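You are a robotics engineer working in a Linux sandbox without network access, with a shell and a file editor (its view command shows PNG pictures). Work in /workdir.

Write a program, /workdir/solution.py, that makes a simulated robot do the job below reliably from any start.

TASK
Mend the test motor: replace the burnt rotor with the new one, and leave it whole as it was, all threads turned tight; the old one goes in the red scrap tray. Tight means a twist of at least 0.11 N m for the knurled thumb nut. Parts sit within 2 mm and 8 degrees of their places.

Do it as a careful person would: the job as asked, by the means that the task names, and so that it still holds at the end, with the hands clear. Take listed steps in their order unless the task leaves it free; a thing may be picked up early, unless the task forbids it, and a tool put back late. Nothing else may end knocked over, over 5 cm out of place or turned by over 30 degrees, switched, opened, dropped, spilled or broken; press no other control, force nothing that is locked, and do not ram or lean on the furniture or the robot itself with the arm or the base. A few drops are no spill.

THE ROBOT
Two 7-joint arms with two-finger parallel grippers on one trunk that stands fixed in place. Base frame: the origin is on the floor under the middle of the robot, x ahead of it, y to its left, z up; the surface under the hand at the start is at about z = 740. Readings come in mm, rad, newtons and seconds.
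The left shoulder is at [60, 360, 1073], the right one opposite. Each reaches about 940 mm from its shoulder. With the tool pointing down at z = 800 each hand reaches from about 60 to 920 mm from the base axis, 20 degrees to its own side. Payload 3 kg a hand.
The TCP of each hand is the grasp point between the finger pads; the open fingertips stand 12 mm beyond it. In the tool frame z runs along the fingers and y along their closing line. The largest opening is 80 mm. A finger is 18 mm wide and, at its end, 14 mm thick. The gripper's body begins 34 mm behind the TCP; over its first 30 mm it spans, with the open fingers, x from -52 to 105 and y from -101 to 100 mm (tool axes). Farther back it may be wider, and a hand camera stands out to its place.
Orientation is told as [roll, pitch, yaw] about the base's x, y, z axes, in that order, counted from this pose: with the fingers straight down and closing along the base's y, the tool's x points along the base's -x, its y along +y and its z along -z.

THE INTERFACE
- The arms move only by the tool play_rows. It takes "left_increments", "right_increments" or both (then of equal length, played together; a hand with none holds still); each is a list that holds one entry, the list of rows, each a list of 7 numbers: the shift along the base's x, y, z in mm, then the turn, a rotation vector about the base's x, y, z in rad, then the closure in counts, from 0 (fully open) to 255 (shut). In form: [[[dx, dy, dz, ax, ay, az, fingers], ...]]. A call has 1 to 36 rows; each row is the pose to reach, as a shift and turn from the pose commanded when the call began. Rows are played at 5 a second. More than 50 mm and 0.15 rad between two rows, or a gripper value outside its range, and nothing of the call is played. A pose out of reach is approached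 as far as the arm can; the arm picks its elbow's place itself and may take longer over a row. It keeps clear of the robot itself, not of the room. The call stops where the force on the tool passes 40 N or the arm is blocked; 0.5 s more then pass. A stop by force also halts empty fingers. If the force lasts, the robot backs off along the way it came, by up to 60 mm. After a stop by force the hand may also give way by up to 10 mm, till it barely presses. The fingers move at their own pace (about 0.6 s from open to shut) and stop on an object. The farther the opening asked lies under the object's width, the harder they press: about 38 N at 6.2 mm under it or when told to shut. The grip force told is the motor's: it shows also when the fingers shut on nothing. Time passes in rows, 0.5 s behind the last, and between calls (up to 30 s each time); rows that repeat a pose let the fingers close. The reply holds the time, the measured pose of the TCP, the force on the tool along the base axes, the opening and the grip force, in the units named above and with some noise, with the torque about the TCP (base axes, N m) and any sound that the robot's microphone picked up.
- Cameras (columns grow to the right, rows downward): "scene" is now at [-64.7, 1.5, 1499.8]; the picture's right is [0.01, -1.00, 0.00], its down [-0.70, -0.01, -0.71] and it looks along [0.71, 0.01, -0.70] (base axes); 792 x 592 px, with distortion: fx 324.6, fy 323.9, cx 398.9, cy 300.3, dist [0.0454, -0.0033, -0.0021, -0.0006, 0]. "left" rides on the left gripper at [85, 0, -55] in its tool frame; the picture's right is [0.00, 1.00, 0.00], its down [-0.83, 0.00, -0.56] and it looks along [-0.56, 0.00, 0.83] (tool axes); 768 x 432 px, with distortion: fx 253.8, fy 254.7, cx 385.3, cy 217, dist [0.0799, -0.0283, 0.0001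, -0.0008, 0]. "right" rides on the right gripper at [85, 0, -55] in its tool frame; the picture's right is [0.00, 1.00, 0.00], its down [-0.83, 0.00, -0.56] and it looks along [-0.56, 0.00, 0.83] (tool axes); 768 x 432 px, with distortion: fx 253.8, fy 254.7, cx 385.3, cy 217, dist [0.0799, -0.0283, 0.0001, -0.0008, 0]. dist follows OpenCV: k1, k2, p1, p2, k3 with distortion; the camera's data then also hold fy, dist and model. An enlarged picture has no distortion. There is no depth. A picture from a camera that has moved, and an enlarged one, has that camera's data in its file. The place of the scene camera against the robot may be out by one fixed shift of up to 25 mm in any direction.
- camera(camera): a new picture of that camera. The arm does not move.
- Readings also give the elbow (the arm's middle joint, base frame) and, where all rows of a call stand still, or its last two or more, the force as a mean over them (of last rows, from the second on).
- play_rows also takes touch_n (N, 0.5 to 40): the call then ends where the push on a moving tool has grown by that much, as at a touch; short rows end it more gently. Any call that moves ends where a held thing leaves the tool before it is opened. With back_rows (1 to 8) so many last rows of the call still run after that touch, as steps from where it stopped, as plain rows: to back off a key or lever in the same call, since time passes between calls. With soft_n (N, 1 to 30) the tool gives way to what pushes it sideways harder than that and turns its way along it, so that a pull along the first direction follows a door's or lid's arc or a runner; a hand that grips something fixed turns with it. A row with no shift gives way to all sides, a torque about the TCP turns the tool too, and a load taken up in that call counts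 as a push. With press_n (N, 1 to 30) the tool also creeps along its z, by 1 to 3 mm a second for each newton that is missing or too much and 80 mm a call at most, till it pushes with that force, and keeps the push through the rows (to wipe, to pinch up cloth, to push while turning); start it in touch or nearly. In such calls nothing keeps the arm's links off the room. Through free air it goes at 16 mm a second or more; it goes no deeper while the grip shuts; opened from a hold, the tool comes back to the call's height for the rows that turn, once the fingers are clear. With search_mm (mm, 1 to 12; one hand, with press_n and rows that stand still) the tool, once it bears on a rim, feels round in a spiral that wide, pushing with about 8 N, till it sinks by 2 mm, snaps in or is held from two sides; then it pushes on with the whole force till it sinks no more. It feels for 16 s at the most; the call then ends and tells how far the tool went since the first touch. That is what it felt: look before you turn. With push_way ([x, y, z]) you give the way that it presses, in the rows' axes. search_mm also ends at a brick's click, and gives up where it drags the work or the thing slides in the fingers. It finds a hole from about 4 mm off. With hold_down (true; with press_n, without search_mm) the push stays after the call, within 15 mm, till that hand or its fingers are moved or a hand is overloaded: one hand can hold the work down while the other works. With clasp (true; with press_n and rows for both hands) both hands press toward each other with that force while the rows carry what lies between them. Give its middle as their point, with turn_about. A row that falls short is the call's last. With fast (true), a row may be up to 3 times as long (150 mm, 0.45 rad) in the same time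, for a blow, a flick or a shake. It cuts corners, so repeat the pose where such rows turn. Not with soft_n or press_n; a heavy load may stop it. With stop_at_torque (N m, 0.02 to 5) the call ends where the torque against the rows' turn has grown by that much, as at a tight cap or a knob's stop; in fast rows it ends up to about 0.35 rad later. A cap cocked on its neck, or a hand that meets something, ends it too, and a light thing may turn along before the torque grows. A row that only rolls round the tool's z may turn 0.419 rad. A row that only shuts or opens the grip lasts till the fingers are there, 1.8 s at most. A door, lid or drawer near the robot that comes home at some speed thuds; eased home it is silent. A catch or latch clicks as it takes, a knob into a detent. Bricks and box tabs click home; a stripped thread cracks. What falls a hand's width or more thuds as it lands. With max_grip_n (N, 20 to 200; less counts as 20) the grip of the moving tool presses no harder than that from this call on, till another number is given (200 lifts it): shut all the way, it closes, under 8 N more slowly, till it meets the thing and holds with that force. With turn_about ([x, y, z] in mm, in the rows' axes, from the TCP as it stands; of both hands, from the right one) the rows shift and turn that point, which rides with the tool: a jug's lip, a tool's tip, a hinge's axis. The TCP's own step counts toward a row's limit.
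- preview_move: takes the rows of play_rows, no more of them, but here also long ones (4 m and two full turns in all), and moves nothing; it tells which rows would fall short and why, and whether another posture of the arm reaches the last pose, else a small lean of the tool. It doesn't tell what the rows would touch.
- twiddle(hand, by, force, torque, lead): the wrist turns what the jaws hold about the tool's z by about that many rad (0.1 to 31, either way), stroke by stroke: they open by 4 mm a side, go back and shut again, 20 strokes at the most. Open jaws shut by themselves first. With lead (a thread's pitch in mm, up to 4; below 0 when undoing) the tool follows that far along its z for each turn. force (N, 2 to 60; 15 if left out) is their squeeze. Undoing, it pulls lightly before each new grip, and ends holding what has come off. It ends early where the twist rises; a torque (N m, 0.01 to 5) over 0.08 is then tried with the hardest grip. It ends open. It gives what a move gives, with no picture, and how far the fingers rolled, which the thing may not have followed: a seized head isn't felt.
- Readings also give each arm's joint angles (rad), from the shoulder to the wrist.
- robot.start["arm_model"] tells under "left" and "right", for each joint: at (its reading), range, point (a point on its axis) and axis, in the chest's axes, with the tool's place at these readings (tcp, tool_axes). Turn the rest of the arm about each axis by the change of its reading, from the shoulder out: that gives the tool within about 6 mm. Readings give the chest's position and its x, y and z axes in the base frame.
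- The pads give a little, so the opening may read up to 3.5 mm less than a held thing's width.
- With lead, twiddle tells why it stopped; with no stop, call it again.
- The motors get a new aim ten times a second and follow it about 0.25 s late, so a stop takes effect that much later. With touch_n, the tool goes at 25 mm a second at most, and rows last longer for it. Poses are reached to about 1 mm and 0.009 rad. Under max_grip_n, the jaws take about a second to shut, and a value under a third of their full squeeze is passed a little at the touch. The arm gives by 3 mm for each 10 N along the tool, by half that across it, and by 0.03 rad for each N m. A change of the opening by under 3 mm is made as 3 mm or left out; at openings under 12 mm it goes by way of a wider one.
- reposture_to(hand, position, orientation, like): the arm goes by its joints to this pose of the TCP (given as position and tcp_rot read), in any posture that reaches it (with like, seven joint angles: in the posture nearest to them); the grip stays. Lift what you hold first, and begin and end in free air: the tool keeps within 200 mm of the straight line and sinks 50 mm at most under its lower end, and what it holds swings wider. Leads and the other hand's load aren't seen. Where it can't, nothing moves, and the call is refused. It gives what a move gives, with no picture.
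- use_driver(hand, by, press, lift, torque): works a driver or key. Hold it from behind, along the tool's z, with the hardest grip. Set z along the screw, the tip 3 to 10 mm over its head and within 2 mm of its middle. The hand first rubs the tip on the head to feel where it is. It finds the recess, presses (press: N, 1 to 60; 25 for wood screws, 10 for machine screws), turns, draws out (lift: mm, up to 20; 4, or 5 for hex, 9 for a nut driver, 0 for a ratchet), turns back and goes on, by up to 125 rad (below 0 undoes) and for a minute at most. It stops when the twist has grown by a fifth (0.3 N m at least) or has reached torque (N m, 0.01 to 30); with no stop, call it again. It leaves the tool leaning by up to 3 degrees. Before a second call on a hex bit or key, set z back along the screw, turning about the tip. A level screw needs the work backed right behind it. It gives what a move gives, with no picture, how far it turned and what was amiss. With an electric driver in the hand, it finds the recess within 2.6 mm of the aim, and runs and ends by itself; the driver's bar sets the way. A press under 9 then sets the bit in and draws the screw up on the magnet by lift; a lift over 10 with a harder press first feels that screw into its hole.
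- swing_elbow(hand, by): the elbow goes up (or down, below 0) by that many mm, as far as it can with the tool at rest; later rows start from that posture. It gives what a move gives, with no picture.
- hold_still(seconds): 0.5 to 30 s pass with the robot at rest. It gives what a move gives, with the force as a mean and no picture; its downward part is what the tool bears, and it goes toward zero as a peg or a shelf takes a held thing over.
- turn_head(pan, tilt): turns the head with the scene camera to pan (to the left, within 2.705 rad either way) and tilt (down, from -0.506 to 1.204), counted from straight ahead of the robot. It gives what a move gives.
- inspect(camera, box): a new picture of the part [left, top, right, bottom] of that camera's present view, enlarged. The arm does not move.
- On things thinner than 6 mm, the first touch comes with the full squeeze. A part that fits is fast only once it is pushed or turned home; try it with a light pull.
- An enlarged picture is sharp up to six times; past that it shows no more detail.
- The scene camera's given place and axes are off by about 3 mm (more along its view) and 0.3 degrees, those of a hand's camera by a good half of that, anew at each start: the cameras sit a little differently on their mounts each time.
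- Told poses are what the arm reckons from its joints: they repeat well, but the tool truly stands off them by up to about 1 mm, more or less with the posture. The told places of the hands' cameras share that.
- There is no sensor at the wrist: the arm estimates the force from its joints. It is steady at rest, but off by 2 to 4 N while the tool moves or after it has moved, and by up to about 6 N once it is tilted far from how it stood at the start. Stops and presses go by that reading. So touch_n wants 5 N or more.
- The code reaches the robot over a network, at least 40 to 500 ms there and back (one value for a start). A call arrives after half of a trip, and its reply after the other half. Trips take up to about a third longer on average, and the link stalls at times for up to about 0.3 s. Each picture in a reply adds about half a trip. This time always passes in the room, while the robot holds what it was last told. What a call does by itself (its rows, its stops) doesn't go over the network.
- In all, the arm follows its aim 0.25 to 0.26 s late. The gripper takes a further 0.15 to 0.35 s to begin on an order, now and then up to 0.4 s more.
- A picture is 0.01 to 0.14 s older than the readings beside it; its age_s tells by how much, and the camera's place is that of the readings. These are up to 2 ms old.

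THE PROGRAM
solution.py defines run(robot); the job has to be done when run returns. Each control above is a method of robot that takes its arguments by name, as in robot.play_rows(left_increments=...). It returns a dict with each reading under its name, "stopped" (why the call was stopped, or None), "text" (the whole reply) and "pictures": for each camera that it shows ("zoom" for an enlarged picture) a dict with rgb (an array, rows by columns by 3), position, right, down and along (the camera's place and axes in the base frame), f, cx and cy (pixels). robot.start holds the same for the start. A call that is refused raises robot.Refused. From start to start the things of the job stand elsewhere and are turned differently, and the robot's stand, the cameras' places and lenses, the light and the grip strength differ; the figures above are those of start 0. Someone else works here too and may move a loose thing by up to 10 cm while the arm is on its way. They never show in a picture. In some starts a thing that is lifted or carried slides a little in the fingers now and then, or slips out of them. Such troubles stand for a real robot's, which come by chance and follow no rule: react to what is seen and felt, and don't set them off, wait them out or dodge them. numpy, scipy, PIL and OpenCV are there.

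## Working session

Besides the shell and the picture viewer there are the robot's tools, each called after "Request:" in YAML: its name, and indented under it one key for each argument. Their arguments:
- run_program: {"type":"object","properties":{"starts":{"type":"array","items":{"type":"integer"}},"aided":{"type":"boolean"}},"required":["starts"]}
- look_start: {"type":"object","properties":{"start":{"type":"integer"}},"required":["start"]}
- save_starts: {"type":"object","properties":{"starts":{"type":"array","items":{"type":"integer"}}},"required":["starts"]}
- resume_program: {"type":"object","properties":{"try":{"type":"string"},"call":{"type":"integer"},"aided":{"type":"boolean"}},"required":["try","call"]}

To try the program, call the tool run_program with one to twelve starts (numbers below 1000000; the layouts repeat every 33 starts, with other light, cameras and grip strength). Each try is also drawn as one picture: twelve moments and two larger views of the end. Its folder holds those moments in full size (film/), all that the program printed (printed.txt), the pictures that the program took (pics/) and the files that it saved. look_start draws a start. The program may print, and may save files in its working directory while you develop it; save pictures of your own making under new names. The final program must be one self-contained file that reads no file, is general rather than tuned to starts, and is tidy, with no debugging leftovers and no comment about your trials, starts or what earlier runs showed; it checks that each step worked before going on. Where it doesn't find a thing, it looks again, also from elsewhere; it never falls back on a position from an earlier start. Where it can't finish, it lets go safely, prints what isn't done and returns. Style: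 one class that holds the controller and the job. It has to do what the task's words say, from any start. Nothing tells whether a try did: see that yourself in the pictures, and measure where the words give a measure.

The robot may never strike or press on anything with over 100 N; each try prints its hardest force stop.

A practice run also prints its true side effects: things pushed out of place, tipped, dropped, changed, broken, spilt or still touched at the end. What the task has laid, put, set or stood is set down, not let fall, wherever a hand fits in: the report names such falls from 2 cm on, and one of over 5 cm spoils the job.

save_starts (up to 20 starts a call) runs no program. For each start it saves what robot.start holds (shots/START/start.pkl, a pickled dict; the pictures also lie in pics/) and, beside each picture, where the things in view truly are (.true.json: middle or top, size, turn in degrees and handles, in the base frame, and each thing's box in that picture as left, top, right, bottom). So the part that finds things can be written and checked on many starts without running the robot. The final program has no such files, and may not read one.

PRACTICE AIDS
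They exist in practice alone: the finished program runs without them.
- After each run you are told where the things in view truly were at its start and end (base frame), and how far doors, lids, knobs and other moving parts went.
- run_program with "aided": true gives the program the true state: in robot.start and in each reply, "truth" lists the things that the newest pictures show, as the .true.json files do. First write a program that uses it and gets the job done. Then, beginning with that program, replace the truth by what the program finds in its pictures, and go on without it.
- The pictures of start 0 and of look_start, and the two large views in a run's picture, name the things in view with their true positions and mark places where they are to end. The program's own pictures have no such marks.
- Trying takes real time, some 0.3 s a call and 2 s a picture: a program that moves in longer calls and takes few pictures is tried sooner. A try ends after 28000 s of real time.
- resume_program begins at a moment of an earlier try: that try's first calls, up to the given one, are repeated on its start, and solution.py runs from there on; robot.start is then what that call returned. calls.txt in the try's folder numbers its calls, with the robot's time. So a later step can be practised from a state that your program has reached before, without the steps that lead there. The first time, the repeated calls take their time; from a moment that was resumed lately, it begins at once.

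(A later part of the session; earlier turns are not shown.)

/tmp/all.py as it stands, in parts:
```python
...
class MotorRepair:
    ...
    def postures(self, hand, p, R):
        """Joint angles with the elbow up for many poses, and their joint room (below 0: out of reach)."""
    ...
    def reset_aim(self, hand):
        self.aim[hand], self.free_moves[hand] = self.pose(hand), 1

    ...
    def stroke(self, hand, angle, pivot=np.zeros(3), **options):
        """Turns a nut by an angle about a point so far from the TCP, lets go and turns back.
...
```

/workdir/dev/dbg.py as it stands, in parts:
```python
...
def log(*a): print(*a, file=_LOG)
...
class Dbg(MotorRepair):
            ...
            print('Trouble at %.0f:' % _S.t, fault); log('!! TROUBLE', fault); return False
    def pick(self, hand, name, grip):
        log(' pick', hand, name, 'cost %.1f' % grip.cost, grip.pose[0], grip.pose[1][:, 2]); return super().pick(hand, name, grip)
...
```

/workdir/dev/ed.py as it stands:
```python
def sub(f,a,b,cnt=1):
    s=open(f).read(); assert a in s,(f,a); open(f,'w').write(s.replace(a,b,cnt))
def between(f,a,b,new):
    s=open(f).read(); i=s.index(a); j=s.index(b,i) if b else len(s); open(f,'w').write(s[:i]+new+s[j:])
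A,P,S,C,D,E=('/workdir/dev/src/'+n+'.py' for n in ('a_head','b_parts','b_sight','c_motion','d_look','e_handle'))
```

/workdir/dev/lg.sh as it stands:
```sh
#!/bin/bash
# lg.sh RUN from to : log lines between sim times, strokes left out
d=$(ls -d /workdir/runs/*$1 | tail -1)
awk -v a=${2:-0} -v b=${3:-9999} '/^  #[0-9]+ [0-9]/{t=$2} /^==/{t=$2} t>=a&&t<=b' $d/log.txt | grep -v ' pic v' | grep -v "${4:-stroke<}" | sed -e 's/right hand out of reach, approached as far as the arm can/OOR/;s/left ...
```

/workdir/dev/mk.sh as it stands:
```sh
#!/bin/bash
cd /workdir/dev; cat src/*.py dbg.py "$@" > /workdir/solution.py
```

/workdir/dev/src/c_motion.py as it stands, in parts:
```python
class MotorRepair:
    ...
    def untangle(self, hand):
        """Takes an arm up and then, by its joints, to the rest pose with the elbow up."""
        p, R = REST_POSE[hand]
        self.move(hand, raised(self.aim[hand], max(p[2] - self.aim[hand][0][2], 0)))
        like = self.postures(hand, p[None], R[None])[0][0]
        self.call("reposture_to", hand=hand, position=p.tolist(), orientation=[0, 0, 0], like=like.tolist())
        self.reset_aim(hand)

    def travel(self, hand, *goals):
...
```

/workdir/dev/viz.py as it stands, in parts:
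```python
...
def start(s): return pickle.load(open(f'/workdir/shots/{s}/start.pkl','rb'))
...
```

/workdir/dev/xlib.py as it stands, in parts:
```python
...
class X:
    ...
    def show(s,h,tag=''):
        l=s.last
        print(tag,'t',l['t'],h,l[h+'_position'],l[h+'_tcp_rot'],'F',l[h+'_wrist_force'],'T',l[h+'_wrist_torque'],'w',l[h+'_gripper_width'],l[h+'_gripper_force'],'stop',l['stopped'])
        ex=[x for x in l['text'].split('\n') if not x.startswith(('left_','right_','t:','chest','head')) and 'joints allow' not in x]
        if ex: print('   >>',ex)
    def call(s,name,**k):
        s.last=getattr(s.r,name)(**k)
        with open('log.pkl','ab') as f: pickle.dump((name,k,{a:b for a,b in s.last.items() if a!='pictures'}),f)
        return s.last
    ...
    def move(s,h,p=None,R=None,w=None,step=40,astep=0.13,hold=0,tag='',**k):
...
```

```bash
cd /workdir/dev; cat > e12.py <<'E'
def run(robot):
    x=X(robot); h='left'
    print(robot.start['left_joint angles'])
    x.move(h,np.append(x.cmd[h][0][:2],1080))
    print(x.last['left_joint angles'],x.last['left_elbow'])
    x.call('reposture_to',hand=h,position=[600.,440.,1080.],orientation=[0,0,0],like=[-0.147, -0.012, 0.0, 2.059, -0.0, 1.094, -0.147]); x.show(h)
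    print(x.last['left_joint angles'],x.last['left_elbow'])
E
cat xlib.py e12.py > ../solution.py
```

```text
(no output)
```

Request:
resume_program:
  try: "019_start6"
  call: 212

```text
start 6: the program ran to its end; ended at 547 s after 2 calls; force stops 0; side effects: none; picture: runs/025_start6/film.png
truly, at the start (base frame, mm): motor frame middle [770.0, 30.0, 798.0], turned 90.0 degrees; field stator middle [770.0, 30.0, 793.0], turned 90.0 degrees; new rotor middle [689.0, -64.0, 754.0], turned 75.0 degrees; bearing bridge middle [770.0, 30.0, 827.0], turned 90.0 degrees; knurled thumb nut middle [770.0, -3.0, 848.0], turned 90.0 degrees; knurled thumb nut middle [770.0, 63.0, 848.0], turned 90.0 degrees; burnt rotor middle [770.0, 30.0, 798.0], turned 90.0 degrees; red scrap tray top [770.0, 255.0, 743.0], turned 90.0 degrees; leaflet middle [526.0, 30.0, 873.0], turned 90.0 degrees; red scrap tray middle [770.0, 255.0, 760.0], turned 90.0 degrees; rotor holder middle [770.0, -150.0, 748.0], turned 90.0 degrees
truly, at the end (base frame, mm): motor frame middle [770.0, 30.0, 798.0], turned 90.0 degrees; field stator middle [769.0, 31.0, 793.0], turned 90.0 degrees; new rotor middle [770.0, 30.0, 798.0], turned 164.0 degrees; bearing bridge middle [770.0, 31.0, 828.0], turned 89.0 degrees; knurled thumb nut middle [720.0, 391.0, 746.0], turned 8.0 degrees; knurled thumb nut middle [770.0, 63.0, 848.0], turned -120.0 degrees; burnt rotor middle [770.0, 255.0, 758.0], turned 178.0 degrees; red scrap tray top [770.0, 255.0, 743.0], turned 90.0 degrees; red scrap tray middle [770.0, 255.0, 760.0], turned 90.0 degrees
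[-0.236, 1.492, 1.571, 1.052, -1.508, 1.607, -3.643]
 t 541.0 left [769.9, 67.3, 933.0] [-0.006, -0.002, 1.831] F [1.1, 2.6, 0.7] T [-0.17, 0.11, -0.02] w 26.7 0.0 stop None
   >> ['left hand out of reach, approached as far as the arm can: row 1 (row 1: joint 7 at its end (1 is at the shoulder); short by 12.0 mm and 0.0 rad)']
[-0.227, 1.485, 1.616, 1.035, -1.525, 1.653, -3.643] [385.0, 351.2, 1104.0]
 t 546.5 left [599.8, 439.8, 1080.4] [0.004, -0.002, 0.0] F [0.7, 1.5, 0.1] T [-0.1, 0.01, -0.05] w 26.7 0.0 stop None
[-0.246, -0.012, 0.101, 2.059, -0.002, 1.093, -0.145] [137.9, 370.9, 1389.8]
```

```bash
cd /workdir/dev; cat > /tmp/e.py <<'EOF'
import sys; sys.path.insert(0,'/workdir/dev')
from ed import *
sub(C,'''        like = self.postures(hand, p[None], R[None])[0][0]
        self.call("reposture_to", hand=hand, position=p.tolist(), orientation=[0, 0, 0], like=like.tolist())
        self.reset_aim(hand)
''','''        if self.aim[hand][0][2] > p[2] - 20:
            like = self.postures(hand, p[None], R[None])[0][0]
            self.call("reposture_to", hand=hand, position=p.tolist(), orientation=[0, 0, 0], like=like.tolist())
            self.reset_aim(hand)
''')
sub('/workdir/dev/dbg.py','''    def pick(self''','''    def stroke(self, hand, angle, *a, **k):
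        t = super().stroke(hand, angle, *a, **k); log('  twist %.2f after %.1f' % (t, angle)); return t
    def pick(self''')
EOF
python3 /tmp/e.py; ./mk.sh
```

```text
(no output)
```

Request:
run_program:
  starts: [2,5,8,9,10,11,12,13,14,15,16,17]
  aided: true

```text
start 2: the program ran to its end; ended at 690 s after 329 calls; force stops 0; side effects: none; picture: runs/026_start2/film.png
truly, at the start (base frame, mm): motor frame middle [720.0, -20.0, 798.0], turned 90.0 degrees; field stator middle [720.0, -20.0, 793.0], turned 90.0 degrees; new rotor middle [752.0, -127.0, 755.0], turned -79.0 degrees; bearing bridge middle [720.0, -20.0, 827.0], turned 90.0 degrees; knurled thumb nut middle [720.0, -53.0, 848.0], turned 90.0 degrees; knurled thumb nut middle [720.0, 13.0, 848.0], turned 90.0 degrees; burnt rotor middle [720.0, -20.0, 798.0], turned 90.0 degrees; red scrap tray top [720.0, 205.0, 743.0], turned 90.0 degrees; leaflet middle [478.0, -57.0, 873.0], turned 91.0 degrees; red scrap tray middle [720.0, 205.0, 760.0], turned 90.0 degrees
truly, at the end (base frame, mm): motor frame middle [720.0, -20.0, 798.0], turned 89.0 degrees; field stator middle [720.0, -20.0, 793.0], turned 89.0 degrees; new rotor middle [720.0, -20.0, 798.0], turned -148.0 degrees; bearing bridge middle [720.0, -20.0, 827.0], turned 89.0 degrees; knurled thumb nut middle [720.0, -53.0, 848.0], turned -148.0 degrees; knurled thumb nut middle [720.0, 13.0, 848.0], turned -139.0 degrees; burnt rotor middle [708.0, 226.0, 758.0], turned -61.0 degrees; red scrap tray top [720.0, 205.0, 743.0], turned 90.0 degrees; red scrap tray middle [720.0, 205.0, 760.0], turned 90.0 degrees
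Trouble at 264: the burnt rotor is not where it was
Trouble at 301: the new rotor has slipped from the fingers
The motor is mended.
sim t 689.8 calls 329 pics 46 cpu 29

start 5: the program ran to its end; ended at 326 s after 144 calls; force stops 0; side effects: none; picture: runs/026_start5/film.png
truly, at the start (base frame, mm): motor frame middle [720.0, 80.0, 798.0], turned 90.0 degrees; field stator middle [720.0, 80.0, 793.0], turned 90.0 degrees; new rotor middle [627.0, 58.0, 754.0], turned 124.0 degrees; bearing bridge middle [720.0, 80.0, 827.0], turned 90.0 degrees; knurled thumb nut middle [720.0, 47.0, 848.0], turned 90.0 degrees; knurled thumb nut middle [720.0, 113.0, 848.0], turned 90.0 degrees; burnt rotor middle [720.0, 80.0, 798.0], turned 90.0 degrees; red scrap tray top [720.0, 305.0, 743.0], turned 90.0 degrees; leaflet middle [476.0, 80.0, 873.0], turned 90.0 degrees; red scrap tray middle [720.0, 305.0, 760.0], turned 90.0 degrees; rotor holder middle [720.0, -100.0, 748.0], turned 90.0 degrees
truly, at the end (base frame, mm): motor frame middle [720.0, 79.0, 798.0], turned 90.0 degrees; field stator middle [720.0, 79.0, 793.0], turned 90.0 degrees; new rotor middle [611.0, 64.0, 754.0], turned 126.0 degrees; bearing bridge middle [811.0, -181.0, 757.0], turned 90.0 degrees; knurled thumb nut middle [840.0, 270.0, 746.0], turned -88.0 degrees; knurled thumb nut middle [810.0, 181.0, 746.0], turned -47.0 degrees; burnt rotor middle [718.0, 303.0, 758.0], turned 180.0 degrees; red scrap tray top [720.0, 305.0, 743.0], turned 90.0 degrees; red scrap tray middle [720.0, 305.0, 760.0], turned 90.0 degrees
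Trouble at 284: the new rotor has slipped from the fingers
Trouble at 307: the right arm finds no clear way
Trouble at 311: the right arm finds no clear way
Trouble at 316: the right arm finds no clear way
Trouble at 320: the right arm finds no clear way
Trouble at 325: the right arm finds no clear way
Not done: put in the new rotor, put on the bridge, tighten the left nut, tighten the right nut
sim t 326.3 calls 144 pics 22 cpu 33

start 8: the program ran to its end; ended at 698 s after 339 calls; force stops 0; side effects: none; picture: runs/026_start8/film.png
truly, at the start (base frame, mm): motor frame middle [720.0, 30.0, 798.0], turned 90.0 degrees; field stator middle [720.0, 30.0, 793.0], turned 90.0 degrees; new rotor middle [638.0, -23.0, 754.0], turned -50.0 degrees; bearing bridge middle [720.0, 30.0, 827.0], turned 90.0 degrees; knurled thumb nut middle [720.0, -3.0, 848.0], turned 90.0 degrees; knurled thumb nut middle [720.0, 63.0, 848.0], turned 90.0 degrees; burnt rotor middle [720.0, 30.0, 798.0], turned 90.0 degrees; red scrap tray top [720.0, 255.0, 743.0], turned 90.0 degrees; rotor holder middle [720.0, -150.0, 748.0], turned 90.0 degrees; red scrap tray middle [720.0, 255.0, 760.0], turned 90.0 degrees; leaflet middle [470.0, 23.0, 873.0], turned 89.0 degrees
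truly, at the end (base frame, mm): motor frame middle [720.0, 30.0, 798.0], turned 90.0 degrees; field stator middle [720.0, 31.0, 793.0], turned 89.0 degrees; new rotor middle [720.0, 30.0, 798.0], turned -179.0 degrees; bearing bridge middle [720.0, 31.0, 827.0], turned 90.0 degrees; knurled thumb nut middle [720.0, -3.0, 848.0], turned -125.0 degrees; knurled thumb nut middle [720.0, 63.0, 848.0], turned -144.0 degrees; burnt rotor middle [720.0, 256.0, 758.0], turned 180.0 degrees; red scrap tray top [720.0, 255.0, 743.0], turned 90.0 degrees; red scrap tray middle [720.0, 255.0, 760.0], turned 90.0 degrees
Trouble at 209: the right nut has slipped from the fingers
The motor is mended.
sim t 698.3 calls 339 pics 40 cpu 30

start 9: the program ran to its end; ended at 978 s after 403 calls; force stops 0; side effects: none; picture: runs/026_start9/film.png
truly, at the start (base frame, mm): motor frame middle [720.0, -70.0, 798.0], turned 90.0 degrees; field stator middle [720.0, -70.0, 793.0], turned 90.0 degrees; new rotor middle [756.0, 47.0, 754.0], turned 57.0 degrees; bearing bridge middle [720.0, -70.0, 827.0], turned 90.0 degrees; knurled thumb nut middle [720.0, -103.0, 848.0], turned 90.0 degrees; knurled thumb nut middle [720.0, -37.0, 848.0], turned 90.0 degrees; burnt rotor middle [720.0, -70.0, 798.0], turned 90.0 degrees; red scrap tray top [720.0, 155.0, 743.0], turned 90.0 degrees; leaflet middle [505.0, 28.0, 873.0], turned 86.0 degrees; red scrap tray middle [720.0, 155.0, 760.0], turned 90.0 degrees; rotor holder middle [720.0, -250.0, 748.0], turned 90.0 degrees
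truly, at the end (base frame, mm): motor frame middle [649.0, -73.0, 769.0], turned 90.0 degrees; field stator middle [654.0, -74.0, 769.0], turned 89.0 degrees; new rotor middle [646.0, -73.0, 768.0], turned 82.0 degrees; bearing bridge middle [620.0, -73.0, 761.0], turned 88.0 degrees; knurled thumb nut middle [597.0, -105.0, 753.0], turned -108.0 degrees; knurled thumb nut middle [601.0, -39.0, 758.0], turned 86.0 degrees; burnt rotor middle [710.0, 173.0, 758.0], turned -62.0 degrees; red scrap tray top [720.0, 155.0, 743.0], turned 90.0 degrees; rotor holder middle [720.0, -250.0, 748.0], turned 90.0 degrees
Trouble at 272: the burnt rotor is not where it was
Trouble at 310: the new rotor could not be gripped
Trouble at 341: the new rotor could not be gripped
Trouble at 373: the new rotor could not be gripped
Trouble at 400: the new rotor could not be gripped
Trouble at 535: the left nut is not where it was
Trouble at 781: the right nut is not where it was
Trouble at 943: the right nut lies where no hand can take it
Trouble at 943: the right nut lies where no hand can take it
Trouble at 943: the right nut lies where no hand can take it
Trouble at 943: the right nut lies where no hand can take it
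Trouble at 943: the right nut lies where no hand can take it
Not done: tighten the right nut
sim t 977.5 calls 403 pics 81 cpu 189

start 10: the program ran to its end; ended at 746 s after 378 calls; force stops 0; side effects: none; picture: runs/026_start10/film.png
truly, at the start (base frame, mm): motor frame middle [770.0, 30.0, 798.0], turned 90.0 degrees; field stator middle [770.0, 30.0, 793.0], turned 90.0 degrees; new rotor middle [886.0, -131.0, 754.0], turned 108.0 degrees; bearing bridge middle [770.0, 30.0, 827.0], turned 90.0 degrees; knurled thumb nut middle [770.0, -3.0, 848.0], turned 90.0 degrees; knurled thumb nut middle [770.0, 63.0, 848.0], turned 90.0 degrees; burnt rotor middle [770.0, 30.0, 798.0], turned 90.0 degrees; red scrap tray top [749.0, 158.0, 743.0], turned 1.0 degrees; leaflet middle [525.0, 38.0, 873.0], turned 92.0 degrees; red scrap tray middle [749.0, 158.0, 760.0], turned 1.0 degrees; rotor holder middle [770.0, -150.0, 748.0], turned 90.0 degrees
truly, at the end (base frame, mm): motor frame middle [770.0, 30.0, 798.0], turned 89.0 degrees; field stator middle [770.0, 30.0, 793.0], turned 90.0 degrees; new rotor middle [770.0, 30.0, 798.0], turned 159.0 degrees; bearing bridge middle [770.0, 30.0, 827.0], turned 89.0 degrees; knurled thumb nut middle [770.0, -3.0, 848.0], turned 176.0 degrees; knurled thumb nut middle [770.0, 63.0, 848.0], turned -142.0 degrees; burnt rotor middle [750.0, 157.0, 758.0], turned -178.0 degrees; red scrap tray top [749.0, 158.0, 743.0], turned 1.0 degrees
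The motor is mended.
sim t 745.6 calls 378 pics 39 cpu 22

start 11: the program ran to its end; ended at 728 s after 311 calls; force stops 0; side effects: none; picture: runs/026_start11/film.png
truly, at the start (base frame, mm): motor frame middle [720.0, -70.0, 798.0], turned 90.0 degrees; field stator middle [720.0, -70.0, 793.0], turned 90.0 degrees; new rotor middle [885.0, -163.0, 754.0], turned 166.0 degrees; bearing bridge middle [720.0, -70.0, 827.0], turned 90.0 degrees; knurled thumb nut middle [720.0, -103.0, 848.0], turned 90.0 degrees; knurled thumb nut middle [720.0, -37.0, 848.0], turned 90.0 degrees; burnt rotor middle [720.0, -70.0, 798.0], turned 90.0 degrees; red scrap tray top [720.0, 155.0, 743.0], turned 90.0 degrees; leaflet middle [472.0, -100.0, 873.0], turned 88.0 degrees; red scrap tray middle [720.0, 155.0, 760.0], turned 90.0 degrees
truly, at the end (base frame, mm): motor frame middle [720.0, -70.0, 798.0], turned 89.0 degrees; field stator middle [720.0, -70.0, 793.0], turned 87.0 degrees; new rotor middle [720.0, -70.0, 798.0], turned -171.0 degrees; bearing bridge middle [721.0, -69.0, 827.0], turned 89.0 degrees; knurled thumb nut middle [720.0, -103.0, 848.0], turned 113.0 degrees; knurled thumb nut middle [720.0, -37.0, 848.0], turned 130.0 degrees; burnt rotor middle [718.0, 162.0, 758.0], turned 118.0 degrees; red scrap tray top [720.0, 155.0, 743.0], turned 90.0 degrees; rotor holder middle [720.0, -250.0, 748.0], turned 90.0 degrees; leaflet middle [472.0, -100.0, 873.0], turned 88.0 degrees
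Trouble at 266: the bridge has slipped from the fingers
The motor is mended.
sim t 728.4 calls 311 pics 43 cpu 32

start 12: the program ran to its end; ended at 694 s after 353 calls; force stops 0; side effects: none; picture: runs/026_start12/film.png
truly, at the start (base frame, mm): motor frame middle [720.0, -70.0, 798.0], turned 90.0 degrees; field stator middle [720.0, -70.0, 793.0], turned 90.0 degrees; new rotor middle [869.0, -163.0, 754.0], turned -8.0 degrees; bearing bridge middle [720.0, -70.0, 827.0], turned 90.0 degrees; knurled thumb nut middle [720.0, -103.0, 848.0], turned 90.0 degrees; knurled thumb nut middle [720.0, -37.0, 848.0], turned 90.0 degrees; burnt rotor middle [720.0, -70.0, 798.0], turned 90.0 degrees; red scrap tray top [720.0, 155.0, 743.0], turned 90.0 degrees; leaflet middle [519.0, -166.0, 873.0], turned 85.0 degrees; rotor holder middle [720.0, -250.0, 748.0], turned 90.0 degrees; red scrap tray middle [720.0, 155.0, 760.0], turned 90.0 degrees
truly, at the end (base frame, mm): motor frame middle [720.0, -70.0, 798.0], turned 89.0 degrees; field stator middle [719.0, -70.0, 793.0], turned 89.0 degrees; new rotor middle [720.0, -70.0, 798.0], turned 151.0 degrees; bearing bridge middle [720.0, -71.0, 827.0], turned 88.0 degrees; knurled thumb nut middle [720.0, -103.0, 848.0], turned -177.0 degrees; knurled thumb nut middle [720.0, -37.0, 848.0], turned 137.0 degrees; burnt rotor middle [720.0, 154.0, 758.0], turned 0.0 degrees; red scrap tray top [720.0, 155.0, 743.0], turned 90.0 degrees; leaflet middle [519.0, -166.0, 873.0], turned 85.0 degrees; rotor holder middle [720.0, -250.0, 748.0], turned 90.0 degrees
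The motor is mended.
sim t 694.3 calls 353 pics 39 cpu 22

start 13: the program ran to its end; ended at 723 s after 297 calls; force stops 0; side effects: none; picture: runs/026_start13/film.png
truly, at the start (base frame, mm): motor frame middle [720.0, -70.0, 798.0], turned 90.0 degrees; field stator middle [720.0, -70.0, 793.0], turned 90.0 degrees; new rotor middle [810.0, -9.0, 754.0], turned -44.0 degrees; bearing bridge middle [720.0, -70.0, 827.0], turned 90.0 degrees; knurled thumb nut middle [720.0, -103.0, 848.0], turned 90.0 degrees; knurled thumb nut middle [720.0, -37.0, 848.0], turned 90.0 degrees; burnt rotor middle [720.0, -70.0, 798.0], turned 90.0 degrees; red scrap tray top [720.0, 155.0, 743.0], turned 90.0 degrees; leaflet middle [509.0, 23.0, 873.0], turned 82.0 degrees; rotor holder middle [720.0, -250.0, 748.0], turned 90.0 degrees; red scrap tray middle [720.0, 155.0, 760.0], turned 90.0 degrees
truly, at the end (base frame, mm): motor frame middle [720.0, -70.0, 798.0], turned 89.0 degrees; field stator middle [720.0, -70.0, 793.0], turned 90.0 degrees; new rotor middle [720.0, -70.0, 798.0], turned -176.0 degrees; bearing bridge middle [720.0, -70.0, 827.0], turned 90.0 degrees; knurled thumb nut middle [720.0, -103.0, 848.0], turned -78.0 degrees; knurled thumb nut middle [720.0, -37.0, 848.0], turned 130.0 degrees; burnt rotor middle [725.0, 161.0, 758.0], turned -149.0 degrees; red scrap tray top [720.0, 155.0, 743.0], turned 90.0 degrees; rotor holder middle [720.0, -250.0, 748.0], turned 90.0 degrees
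Trouble at 542: the right nut is not where it was
The motor is mended.
sim t 723.1 calls 297 pics 43 cpu 28

start 14: the program ran to its end; ended at 643 s after 323 calls; force stops 0; side effects: none; picture: runs/026_start14/film.png
truly, at the start (base frame, mm): motor frame middle [720.0, 30.0, 798.0], turned 90.0 degrees; field stator middle [720.0, 30.0, 793.0], turned 90.0 degrees; new rotor middle [786.0, 83.0, 757.0], turned -96.0 degrees; bearing bridge middle [720.0, 30.0, 827.0], turned 90.0 degrees; knurled thumb nut middle [720.0, -3.0, 848.0], turned 90.0 degrees; knurled thumb nut middle [720.0, 63.0, 848.0], turned 90.0 degrees; burnt rotor middle [720.0, 30.0, 798.0], turned 90.0 degrees; red scrap tray top [720.0, 255.0, 743.0], turned 90.0 degrees; leaflet middle [487.0, 13.0, 873.0], turned 93.0 degrees; rotor holder middle [720.0, -150.0, 748.0], turned 90.0 degrees; red scrap tray middle [720.0, 255.0, 760.0], turned 90.0 degrees
truly, at the end (base frame, mm): motor frame middle [720.0, 30.0, 798.0], turned 90.0 degrees; field stator middle [720.0, 30.0, 793.0], turned 90.0 degrees; new rotor middle [720.0, 30.0, 798.0], turned 4.0 degrees; bearing bridge middle [720.0, 30.0, 827.0], turned 89.0 degrees; knurled thumb nut middle [720.0, -3.0, 848.0], turned -100.0 degrees; knurled thumb nut middle [720.0, 63.0, 848.0], turned -136.0 degrees; burnt rotor middle [731.0, 254.0, 758.0], turned 0.0 degrees; red scrap tray top [720.0, 255.0, 743.0], turned 90.0 degrees; red scrap tray middle [720.0, 255.0, 760.0], turned 90.0 degrees
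Trouble at 264: the burnt rotor is not where it was
The motor is mended.
sim t 642.7 calls 323 pics 42 cpu 27

start 15: the program ran to its end; ended at 688 s after 352 calls; force stops 0; side effects: none; picture: runs/026_start15/film.png
truly, at the start (base frame, mm): motor frame middle [770.0, 30.0, 798.0], turned 90.0 degrees; field stator middle [770.0, 30.0, 793.0], turned 90.0 degrees; new rotor middle [707.0, 85.0, 754.0], turned 175.0 degrees; bearing bridge middle [770.0, 30.0, 827.0], turned 90.0 degrees; knurled thumb nut middle [770.0, -3.0, 848.0], turned 90.0 degrees; knurled thumb nut middle [770.0, 63.0, 848.0], turned 90.0 degrees; burnt rotor middle [770.0, 30.0, 798.0], turned 90.0 degrees; red scrap tray top [770.0, 255.0, 743.0], turned 90.0 degrees; leaflet middle [553.0, 42.0, 873.0], turned 93.0 degrees; rotor holder middle [770.0, -150.0, 748.0], turned 90.0 degrees; red scrap tray middle [770.0, 255.0, 760.0], turned 90.0 degrees
truly, at the end (base frame, mm): motor frame middle [770.0, 30.0, 798.0], turned 89.0 degrees; field stator middle [770.0, 31.0, 793.0], turned 89.0 degrees; new rotor middle [770.0, 30.0, 798.0], turned -121.0 degrees; bearing bridge middle [769.0, 31.0, 827.0], turned 89.0 degrees; knurled thumb nut middle [770.0, -3.0, 848.0], turned -128.0 degrees; knurled thumb nut middle [770.0, 63.0, 848.0], turned -125.0 degrees; burnt rotor middle [769.0, 255.0, 758.0], turned -180.0 degrees; red scrap tray top [770.0, 255.0, 743.0], turned 90.0 degrees; red scrap tray middle [770.0, 255.0, 760.0], turned 90.0 degrees
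Trouble at 301: the new rotor could not be gripped
The motor is mended.
sim t 687.9 calls 352 pics 43 cpu 26

start 16: the program ran to its end; ended at 702 s after 328 calls; force stops 0; side effects: none; picture: runs/026_start16/film.png
truly, at the start (base frame, mm): motor frame middle [770.0, -20.0, 798.0], turned 90.0 degrees; field stator middle [770.0, -20.0, 793.0], turned 90.0 degrees; new rotor middle [690.0, 46.0, 754.0], turned 118.0 degrees; bearing bridge middle [770.0, -20.0, 827.0], turned 90.0 degrees; knurled thumb nut middle [770.0, -53.0, 848.0], turned 90.0 degrees; knurled thumb nut middle [770.0, 13.0, 848.0], turned 90.0 degrees; burnt rotor middle [770.0, -20.0, 798.0], turned 90.0 degrees; red scrap tray top [770.0, 205.0, 743.0], turned 90.0 degrees; leaflet middle [526.0, -20.0, 873.0], turned 90.0 degrees; red scrap tray middle [770.0, 205.0, 760.0], turned 90.0 degrees; rotor holder middle [770.0, -200.0, 748.0], turned 90.0 degrees
truly, at the end (base frame, mm): motor frame middle [770.0, -20.0, 798.0], turned 89.0 degrees; field stator middle [770.0, -20.0, 793.0], turned 90.0 degrees; new rotor middle [770.0, -20.0, 798.0], turned -10.0 degrees; bearing bridge middle [770.0, -21.0, 827.0], turned 89.0 degrees; knurled thumb nut middle [770.0, -53.0, 848.0], turned -44.0 degrees; knurled thumb nut middle [770.0, 13.0, 848.0], turned -140.0 degrees; burnt rotor middle [771.0, 205.0, 758.0], turned 179.0 degrees; red scrap tray top [770.0, 205.0, 743.0], turned 90.0 degrees; red scrap tray middle [770.0, 205.0, 760.0], turned 90.0 degrees; rotor holder middle [770.0, -200.0, 748.0], turned 90.0 degrees
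Trouble at 232: the bridge has slipped from the fingers
Trouble at 319: the new rotor has slipped from the fingers
The motor is mended.
sim t 702.3 calls 328 pics 44 cpu 33

start 17: the program ran to its end; ended at 1014 s after 602 calls; force stops 0; side effects: none; picture: runs/026_start17/film.png
truly, at the start (base frame, mm): motor frame middle [720.0, -120.0, 798.0], turned 90.0 degrees; field stator middle [720.0, -120.0, 793.0], turned 90.0 degrees; new rotor middle [817.0, -57.0, 754.0], turned 51.0 degrees; bearing bridge middle [720.0, -120.0, 827.0], turned 90.0 degrees; knurled thumb nut middle [720.0, -153.0, 848.0], turned 90.0 degrees; knurled thumb nut middle [720.0, -87.0, 848.0], turned 90.0 degrees; burnt rotor middle [720.0, -120.0, 798.0], turned 90.0 degrees; red scrap tray top [720.0, 105.0, 743.0], turned 90.0 degrees; leaflet middle [495.0, -199.0, 873.0], turned 83.0 degrees; red scrap tray middle [720.0, 105.0, 760.0], turned 90.0 degrees; rotor holder middle [720.0, -300.0, 748.0], turned 90.0 degrees
truly, at the end (base frame, mm): motor frame middle [720.0, -120.0, 798.0], turned 90.0 degrees; field stator middle [720.0, -120.0, 793.0], turned 90.0 degrees; new rotor middle [720.0, -120.0, 798.0], turned 170.0 degrees; bearing bridge middle [751.0, -434.0, 751.0], turned -180.0 degrees; knurled thumb nut middle [810.0, -299.0, 746.0], turned -65.0 degrees; knurled thumb nut middle [810.0, -239.0, 746.0], turned -67.0 degrees; burnt rotor middle [719.0, 103.0, 758.0], turned 30.0 degrees; red scrap tray top [720.0, 105.0, 743.0], turned 90.0 degrees; leaflet middle [495.0, -199.0, 873.0], turned 83.0 degrees; rotor holder middle [720.0, -300.0, 748.0], turned 90.0 degrees
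Trouble at 231: the bridge has slipped from the fingers
Trouble at 361: the bridge has slipped from the fingers
Trouble at 430: the bridge is not where it was
Trouble at 566: the bridge is not where it was
Trouble at 742: the bridge can't be taken in hand
Trouble at 876: the bridge can't be taken in hand
Trouble at 1009: the bridge can't be taken in hand
Not done: put on the bridge, tighten the left nut, tighten the right nut
sim t 1013.5 calls 602 pics 132 cpu 103
```

```bash
cd /workdir/runs; for d in 026_*; do echo -n "$d: "; awk '/^== .*screw_on/{printf " | "; s=1} /^== .*unscrew/{s=0} s&&/twist/{printf "%s%s ", $2, ($4>1.3?"L":"")}' $d/log.txt; echo; done; cd ../dev; W=200 ./lg.sh 026_start5 262 312
```

```text
026_start10:  | -0.04L 0.06L -0.14L -0.02L -0.02L -0.06L 0.02 0.00 -0.05 -0.19 -0.03 -0.06 -0.08 0.03 0.04 0.26 0.07 0.07 0.09 0.08 0.04 0.10 0.07 0.03 -0.02 0.15  | -0.05L -0.02L 0.01L -0.04L -0.04L 0.02 0.02 -0.02 -0.02 -0.11 -0.06 0.00 -0.09 0.00 -0.02 -0.01 -0.04 -0.04 0.02 0.01 0.07 0.23 0.00 0.11 0.04 0.05 -0.01 0.17 
026_start11:  | -0.07L -0.01L -0.02L -0.01L -0.01L -0.01L -0.05L -0.02 -0.03 0.04 0.08 0.15 0.12  | 0.00L -0.07L -0.02L -0.06L 0.04L -0.02L 0.15L -0.08 -0.03 -0.06 0.03 0.09 0.17 
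026_start12:  | 0.00L -0.02L -0.01L -0.02L -0.02L 0.01L -0.02 0.06 -0.01 -0.02 -0.02 -0.01 -0.02 -0.02 -0.05 0.00 0.02 0.24 0.11 0.15  | 0.01L -0.01L 0.10L -0.04L 0.00 0.00 -0.02 -0.03 0.06 0.00 -0.02 0.03 0.04 -0.01 -0.02 0.01 -0.01 0.00 0.02 0.00 0.01 0.02 0.04 0.04 -0.02 -0.01 0.13 0.21 
026_start13:  | -0.01L -0.04L -0.02L 0.02L -0.02L -0.03L -0.02L 0.00 -0.08 0.09 0.14 0.15  |  | 0.01L -0.04L -0.01L -0.06L -0.14L -0.01L -0.01L 0.13 0.07 0.04 0.01 0.03 0.12 
026_start14:  | 0.04L -0.01L 0.00L -0.03L -0.10L 0.01L 0.03L -0.01 -0.02 0.07 0.19 0.18  | 0.01L 0.01L 0.06L -0.04L -0.04L 0.03 -0.06 -0.07 -0.09 -0.11 -0.05 -0.01 0.03 0.04 -0.15 -0.03 0.03 0.08 -0.06 0.01 0.07 0.13 0.13 
026_start15:  | -0.03L -0.01L 0.00L -0.01L -0.02L 0.03L 0.12 -0.06 -0.02 -0.15 -0.12 0.01 -0.01 -0.14 -0.14 0.10 0.27  | -0.01L -0.12L 0.04L 0.02L -0.04 -0.08 0.00 -0.10 0.01 0.09 -0.04 -0.01 -0.24 -0.21 -0.03 -0.14 -0.04 0.03 -0.04 0.26 -0.08 -0.04 -0.10 -0.11 0.20 
026_start16:  | 0.00L -0.02L 0.02L -0.04L -0.02L -0.02L -0.02L -0.02 0.01 0.18 0.13  | 0.00L 0.01L 0.00L -0.06L -0.07L 0.01 -0.02 0.01 -0.02 0.00 -0.01 0.01 -0.01 -0.02 -0.03 -0.02 0.18 0.11 -0.02 0.04 0.12 
026_start17: 
026_start2:  | -0.05L -0.01L -0.01L -0.02L -0.01L -0.02L 0.01L -0.02 -0.01 0.05 0.14 0.12  | 0.02L 0.00L -0.06L -0.08L 0.03L -0.07L 0.01 0.05 -0.01 0.02 -0.03 -0.02 0.00 0.04 0.23 0.06 -0.02 -0.05 0.13 
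026_start5: 
026_start8:  | 0.02L 0.01L -0.02L -0.02L -0.01L -0.01L 0.05L -0.04 -0.06 -0.02 -0.03 0.05 0.11 0.05 0.15 0.06 0.05 0.03 0.10 0.08 0.07 0.16  | 0.01L -0.01L -0.01L -0.02L -0.01L 0.07L -0.09 -0.07 0.04 -0.04 -0.07 0.00 -0.04 0.01 0.06 0.10 0.02 0.21 -0.03 0.15 
026_start9:  |  | 0.02L -0.02L -0.02L -0.06L -0.01L -0.02 -0.05 -0.01 -0.06 0.10 -0.02 -0.01 0.01 -0.15 -0.04 -0.03 -0.01 0.09 0.20 0.03 0.11  | 0.00L  |  |  |  |  | 
 #109 262.8 set_down<scrap l 2 [719.0,341.0,787.0] [-0.004,0.511,1.574] F [-0.3,0.3,-2.7] w 12.9 37.0 -0.175 0.916 
 #110 264.4 feel<set_down l 5 [720.0,341.0,774.1] [0.005,0.518,1.58] F [0.6,0.6,0.2] w 12.9 37.5 -0.166 0.911 
 #111 265.5 jaws<release l 1 [719.8,340.9,773.0] [0.007,0.518,1.571] F [0.4,0.1,-1.7] w 26.1 0.0 -0.166 0.906 
 #112 266.9 release<set_down l 4 [719.4,365.9,816.8] [0.006,0.52,1.571] F [-1.3,0.7,-3.4] w 26.1 0.2 -0.195 0.923 
 fit67 look burnt rotor q 0.54 at [718. 295.9 757.5] z [ 0. 1. -0.02] moved [-1.3 -2.5 0.5] [-0.01 -0. -0. ] ERR [ 0.1 -1. -0.6] tilt 90
== 266.9 install new rotor cpu 14
 pick right new rotor cost 2.2 [ 0. 0. -10.] [-0.97 0. -0.25]
 #114 273.9 travel<take_turn l 15 [599.9,440.1,1080.0] [0.0,0.002,-0.003] F [2.0,0.4,0.0] w 26.1 0.1 -0.264 -0.148 
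 #115 277.5 travel<pick r 15 [628.7,50.4,807.5] [0.133,0.248,0.625] F [-1.1,-0.4,-0.3] w 39.8 0.1 0.258 0.03 
 fit68 look new rotor q 0.66 at [622.6 55.1 754. ] z [0.83 0.56 0. ] moved [ 0.1 0.7 -0.1] [ 0. -0. -0.] ERR [0.7 0.5 0. ] tilt 90
 #117 279.2 pick<pick r 1 [622.8,50.0,787.7] [0.135,0.244,0.624] F [0.2,0.4,-0.6] w 39.8 0.0 0.257 0.033 
 #118 281.0 feel<pick r 6 [614.4,48.6,759.7] [0.133,0.244,0.625] F [-0.1,0.1,0.6] w 39.8 0.1 0.251 0.035 
 #119 282.2 jaws<shut r 1 [614.6,48.6,759.5] [0.134,0.244,0.625] F [-0.3,0.2,0.8] w 27.7 37.0 0.251 0.035 
 #120 283.8 pick<pick r 4 [614.8,48.5,789.3] [0.133,0.244,0.625] F [-1.1,-1.0,-1.0] w 0.0 28.6 0.258 0.037 ['stopped in row 4 (right hand): the held thing left the tool; the commanded pose is now the 
!! TROUBLE the new rotor has slipped from the fingers
 #121 284.9 jaws<tidy_up r 1 [614.8,48.5,789.3] [0.133,0.244,0.625] F [-1.1,-0.8,-1.0] w 30.0 0.0 0.258 0.037 
 #122 287.6 travel<lookout r 10 [686.0,18.4,940.1] [-0.002,0.354,-0.53] F [-1.4,0.4,-2.6] w 30.0 0.1 0.134 0.96 
 #124 290.7 travel<lookout r 12 [622.8,-113.4,939.9] [0.003,0.696,-1.568] F [-0.2,-1.0,-0.4] w 30.0 0.1 0.169 1.147 
 fit69 spot new rotor q 0.77 at [606.1 60. 754.6] z [ 0.81 0.59 -0.04] moved [-1.6 1.9 -2.5] [-0.01 0.01 -0.01] ERR [ 0.1 -0.4 0.4] tilt 90
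 fit70 spot new rotor q 0.76 at [606.3 60.3 754.1] z [ 0.82 0.58 -0. ] moved [ 0.1 0.3 -0. ] [-0. 0. -0.01] ERR [ 0.2 -0.1 0.1] tilt 90
 fit71 spot new rotor q 0.74 at [606.1 60.3 753.8] z [ 0.81 0.58 -0.04] moved [ 0.1 -0.1 2.5] [ 0.01 -0.02 -0.01] ERR [ 0. -0.2 -0.5] tilt 90
 fit72 spot new rotor q 0.75 at [606.3 60.3 754.1] z [ 0.82 0.58 -0. ] moved [0.2 0.1 0. ] [-0. 0. -0.01] ERR [ 0.2 -0.1 0.1] tilt 90
 fit73 spot new rotor q 0.48 at [607.8 62.2 752.2] z [-0.83 -0.53 -0.2 ] moved [-2. 0.4 1.4] [-0.13 0.16 0.1 ] ERR [-8.3 -5. -3. ] tilt 90
 fit74 spot new rotor q 0.53 at [606.6 60.7 754.1] z [-0.83 -0.56 -0. ] moved [-1.2 -1.5 0. ] [ 0. -0. 0.03] ERR [-9.4 -6.7 0.1] tilt 90
 fit75 spot new rotor q 0.54 at [606.2 60.5 753.6] z [-0.81 -0.59 0.07] moved [-1.7 0.7 -0.2] [ 0.12 -0.16 -0.09] ERR [-9.7 -7.1 0. ] tilt 90
 fit76 spot new rotor q 0.53 at [606.6 60.7 754.1] z [-0.82 -0.57 0. ] moved [0.4 0.2 0. ] [ 0. 0. -0.02] ERR [-9.4 -6.8 0.1] tilt 90
 fit77 spot new rotor q 0.27 at [570.1 52.8 744.2] z [-1. -0.01 -0.09] moved [ 1.1 0.2 -0.3] [-0. -0. 0.06] ERR [-46.9 -11.3 -10.3] tilt 90
 fit78 spot new rotor q 0.24 at [570.4 51.9 762.1] z [-1. -0.08 -0. ] moved [ 0.2 -0.9 -0. ] [ 0. -0. 0.07] ERR [-46.7 -12.6 8.1] tilt 90
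 fit79 spot new rotor q 0.56 at [606.8 60.5 754.6] z [-0.82 -0.57 -0.01] moved [-0.9 2.4 -2.6] [ 0.01 -0.03 -0.03] ERR [-9.2 -7. 0.5] tilt 90
 fit80 spot new rotor q 0.54 at [606.6 60.7 754.1] z [-0.83 -0.56 -0. ] moved [-0.2 0.2 0. ] [ 0. 0. -0.01] ERR [-9.4 -6.8 0.1] tilt 90
 fit81 spot new rotor q 0.55 at [606.5 60.8 753.3] z [-0.82 -0.58 0.02] moved [0.5 0.3 2. ] [ 0.03 -0.04 -0.02] ERR [-9.4 -6.8 -0.6] tilt 90
 fit82 spot new rotor q 0.53 at [606.6 60.7 754.1] z [-0.82 -0.57 -0. ] moved [ 0.1 -0.1 0. ] [ 0. 0. -0.01] ERR [-9.4 -6.8 0.1] tilt 90
 fit83 spot new rotor q 0.72 at [606.6 61.1 752.7] z [0.83 0.56 0.08] moved [-3.1 -0.7 1.8] [-0.18 0.26 0.12] ERR [ 0.7 0.5 -0.8] tilt 90
 fit84 spot new rotor q 0.75 at [606.3 60.4 754.1] z [ 0.82 0.58 -0. ] moved [-0.4 -0.7 0. ] [-0. 0. 0.03] ERR [ 0.2 -0.1 0.1] tilt 90
 fit85 spot new rotor q 0.76 at [605.9 60. 754.3] z [ 0.8 0.59 -0.08] moved [-2. 0.2 0.5] [ 0.11 -0.15 -0.08] ERR [-0.2 -0.4 -0.1] tilt 90
 fit86 spot new rotor q 0.75 at [606.3 60.3 754.1] z [ 0.82 0.58 -0. ] moved [0.4 0.3 0. ] [-0. 0. -0.02] ERR [ 0.2 -0.1 0.1] tilt 90
 fit87 spot new rotor q 0.25 at [570.2 52.9 744. ] z [1. 0.02 0.08] moved [ 1.2 0.2 -0.4] [-0. -0. 0.06] ERR [-34.7 -11. -9.4] tilt 90
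 fit88 spot new rotor q 0.25 at [571.3 51.8 761.9] z [1. 0.05 0. ] moved [ 1.1 -1.1 -0. ] [ 0. -0. 0.04] ERR [-33.6 -11.9 7.9] tilt 90
 fit89 spot new rotor q 0.24 at [719.9 77.5 795.6] z [-0.03 -0.02 1. ] moved [-0.4 -0.3 -0.6] [ 0.02 -0.03 0. ] ERR [108.7 13.4 47.7] tilt 90
 #126 296.2 travel<lookout r 12 [637.6,40.9,854.4] [-0.005,0.347,-0.527] F [-1.0,-1.3,-0.6] w 30.0 0.1 0.141 0.955 
 fit90 spot new rotor q 0.71 at [606.4 60.1 754.8] z [ 0.81 0.58 -0.03] moved [ 0. -0.7 3.7] [-0.02 -0. -0.02] ERR [ 0.3 -0.4 0.6] tilt 90
 fit91 spot new rotor q 0.71 at [606.6 60.2 754.1] z [ 0.81 0.58 -0. ] moved [0.3 0.1 0. ] [-0. 0. 0.] ERR [ 0.6 -0.2 0.1] tilt 90
 fit92 spot new rotor q 0.72 at [606.3 60.2 754.9] z [ 0.82 0.58 -0.03] moved [ 0.3 -0.5 1.7] [ 0.04 -0. -0.01] ERR [ 0.3 -0.3 0.7] tilt 90
 fit93 spot new rotor q 0.72 at [606.6 60.2 754.1] z [ 0.81 0.58 -0. ] moved [0.3 0. 0. ] [-0. 0. 0.] ERR [ 0.6 -0.2 0.1] tilt 90
 fit94 spot new rotor q 0.49 at [607.3 60.7 754. ] z [-0.81 -0.58 -0.08] moved [-2. -3.7 9.3] [-0.2 0.27 0.02] ERR [-8.6 -6.8 -0.4] tilt 90
 fit95 spot new rotor q 0.50 at [606.8 60.3 754.1] z [-0.81 -0.58 0. ] moved [-0.5 -0.4 0. ] [ 0. 0. -0.] ERR [-9.2 -7.2 0.1] tilt 90
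 fit96 spot new rotor q 0.16 at [568.1 50.1 746.9] z [-1. -0.08 0. ] moved [ 0.2 -3.8 0.4] [ 0. -0.03 0.14] ERR [-49. -14.4 -7.1] tilt 90
 fit97 spot new rotor q 0.17 at [568.4 51.5 765.6] z [-0.99 -0.11 -0. ] moved [ 0.3 1.4 -0. ] [ 0. -0. 0.02] ERR [-48.6 -13.1 11.6] tilt 90
 fit98 spot new rotor q 0.20 at [565.7 47. 750.3] z [-0.91 -0.39 0.14] moved [-0.6 -3.3 0.7] [0. 0.03 0.17] ERR [-50.9 -19.3 -2.9] tilt 90
 fit99 spot new rotor q 0.16 at [566.3 47.4 769.9] z [-0.87 -0.49 -0. ] moved [0.7 0.3 0. ] [ 0. -0. 0.11] ERR [-50. -19.6 15.9] tilt 90
 fit100 spot new rotor q 0.48 at [607. 60.5 754.6] z [-0.82 -0.58 -0.02] moved [ 0.6 -0.4 3.6] [ 0.01 -0.04 -0.02] ERR [-9. -7.1 0.5] tilt 90
 fit101 spot new rotor q 0.49 at [606.8 60.3 754.1] z [-0.81 -0.58 0. ] moved [-0.2 -0.2 0. ] [0. 0. 0.] ERR [-9.2 -7.2 0.1] tilt 90
 fit102 spot new rotor q 0.49 at [606.8 60.5 754.7] z [-0.82 -0.57 -0.01] moved [ 0.8 -0.1 1.4] [ 0.05 -0.04 -0.01] ERR [-9.2 -7. 0.6] tilt 90
 fit103 spot new rotor q 0.49 at [606.8 60.3 754.1] z [-0.81 -0.58 0. ] moved [-0. -0.2 0. ] [0. 0. 0.01] ERR [-9.2 -7.2 0.1] tilt 90
 fit104 spot new rotor q 0.72 at [606.6 60.2 753.8] z [0.81 0.58 0. ] moved [-2.7 -4.2 9.1] [-0.25 0.33 0.02] ERR [ 0.6 -0.2 -0.2] tilt 90
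 fit105 spot new rotor q 0.72 at [606.6 60.2 754.1] z [ 0.81 0.58 -0. ] moved [-0. -0. 0.] [-0. 0. -0.] ERR [ 0.6 -0.2 0.1] tilt 90
 fit106 spot new rotor q 0.16 at [568.2 50.2 746.2] z [ 1. 0.04 -0. ] moved [ 0.3 -3.7 -0.4] [ 0. -0.03 0.09] ERR [-36.7 -13.6 -7.9] tilt 90
 fit107 spot new rotor q 0.14 at [568.1 52.2 765.4] z [ 1. 0.02 -0. ] moved [-0.2 2. -0. ] [-0. 0. -0.01] ERR [-36.8 -11.7 11.4] tilt 90
 fit108 spot new rotor q 0.15 at [567.2 47.8 749.6] z [ 0.96 0.28 -0.09] moved [ 1. -2.6 -0. ] [ 0. -0.01 0.05] ERR [-37.9 -14.5 -5. ] tilt 90
 fit109 spot new rotor q 0.14 at [567.8 48.7 767.2] z [ 0.96 0.28 -0. ] moved [ 0.5 0.9 -0. ] [-0. 0. 0.] ERR [-37.4 -13.6 13.2] tilt 90
== 296.2 install new rotor cpu 22
 pick right new rotor cost 3.6 [ 0. 0. 39.] [-1. 0. -0.]
 #128 304.8 travel<pick r 14 [600.0,-439.9,1080.2] [0.002,0.0,0.0] F [0.0,-1.4,0.3] w 26.1 0.1 -0.11 -0.147 
 #129 305.6 untangle<travel r 1 [600.1,-439.7,1080.1] [0.0,0.002,-0.002] F [-0.2,-1.5,0.4] w 26.1 0.0 -0.11 -0.143 
 #130 306.6 untangle<travel r reposture_to [600.1,-439.7,1080.1] [0.0,0.002,-0.002] F [-0.1,-1.6,0.5] w 26.1 0.1 -0.11 -0.143 
!! TROUBLE the right arm finds no clear way
== 306.6 install new rotor cpu 25
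 pick right new rotor cost 3.6 [ 0. 0. 39.] [-1. 0. -0.]
 #131 309.4 travel<pick r 1 [600.1,-439.7,1080.1] [0.0,0.002,-0.002] F [-0.1,-1.6,0.6] w 26.1 0.1 -0.11 -0.143 
 #132 310.2 untangle<travel r 1 [600.1,-439.7,1080.0] [0.0,0.002,-0.002] F [-0.2,-1.6,0.4] w 26.1 0.0 -0.11 -0.143 
 #133 311.0 untangle<travel r reposture_to [600.1,-439.7,1080.1] [0.0,0.002,-0.002] F [-0.2,-1.8,0.5] w 26.1 0.0 -0.11 -0.143 
!! TROUBLE the right arm finds no clear way
== 311.0 install new rotor cpu 27
 pick right new rotor cost 3.6 [ 0. 0. 39.] [-1. 0. -0.]
```

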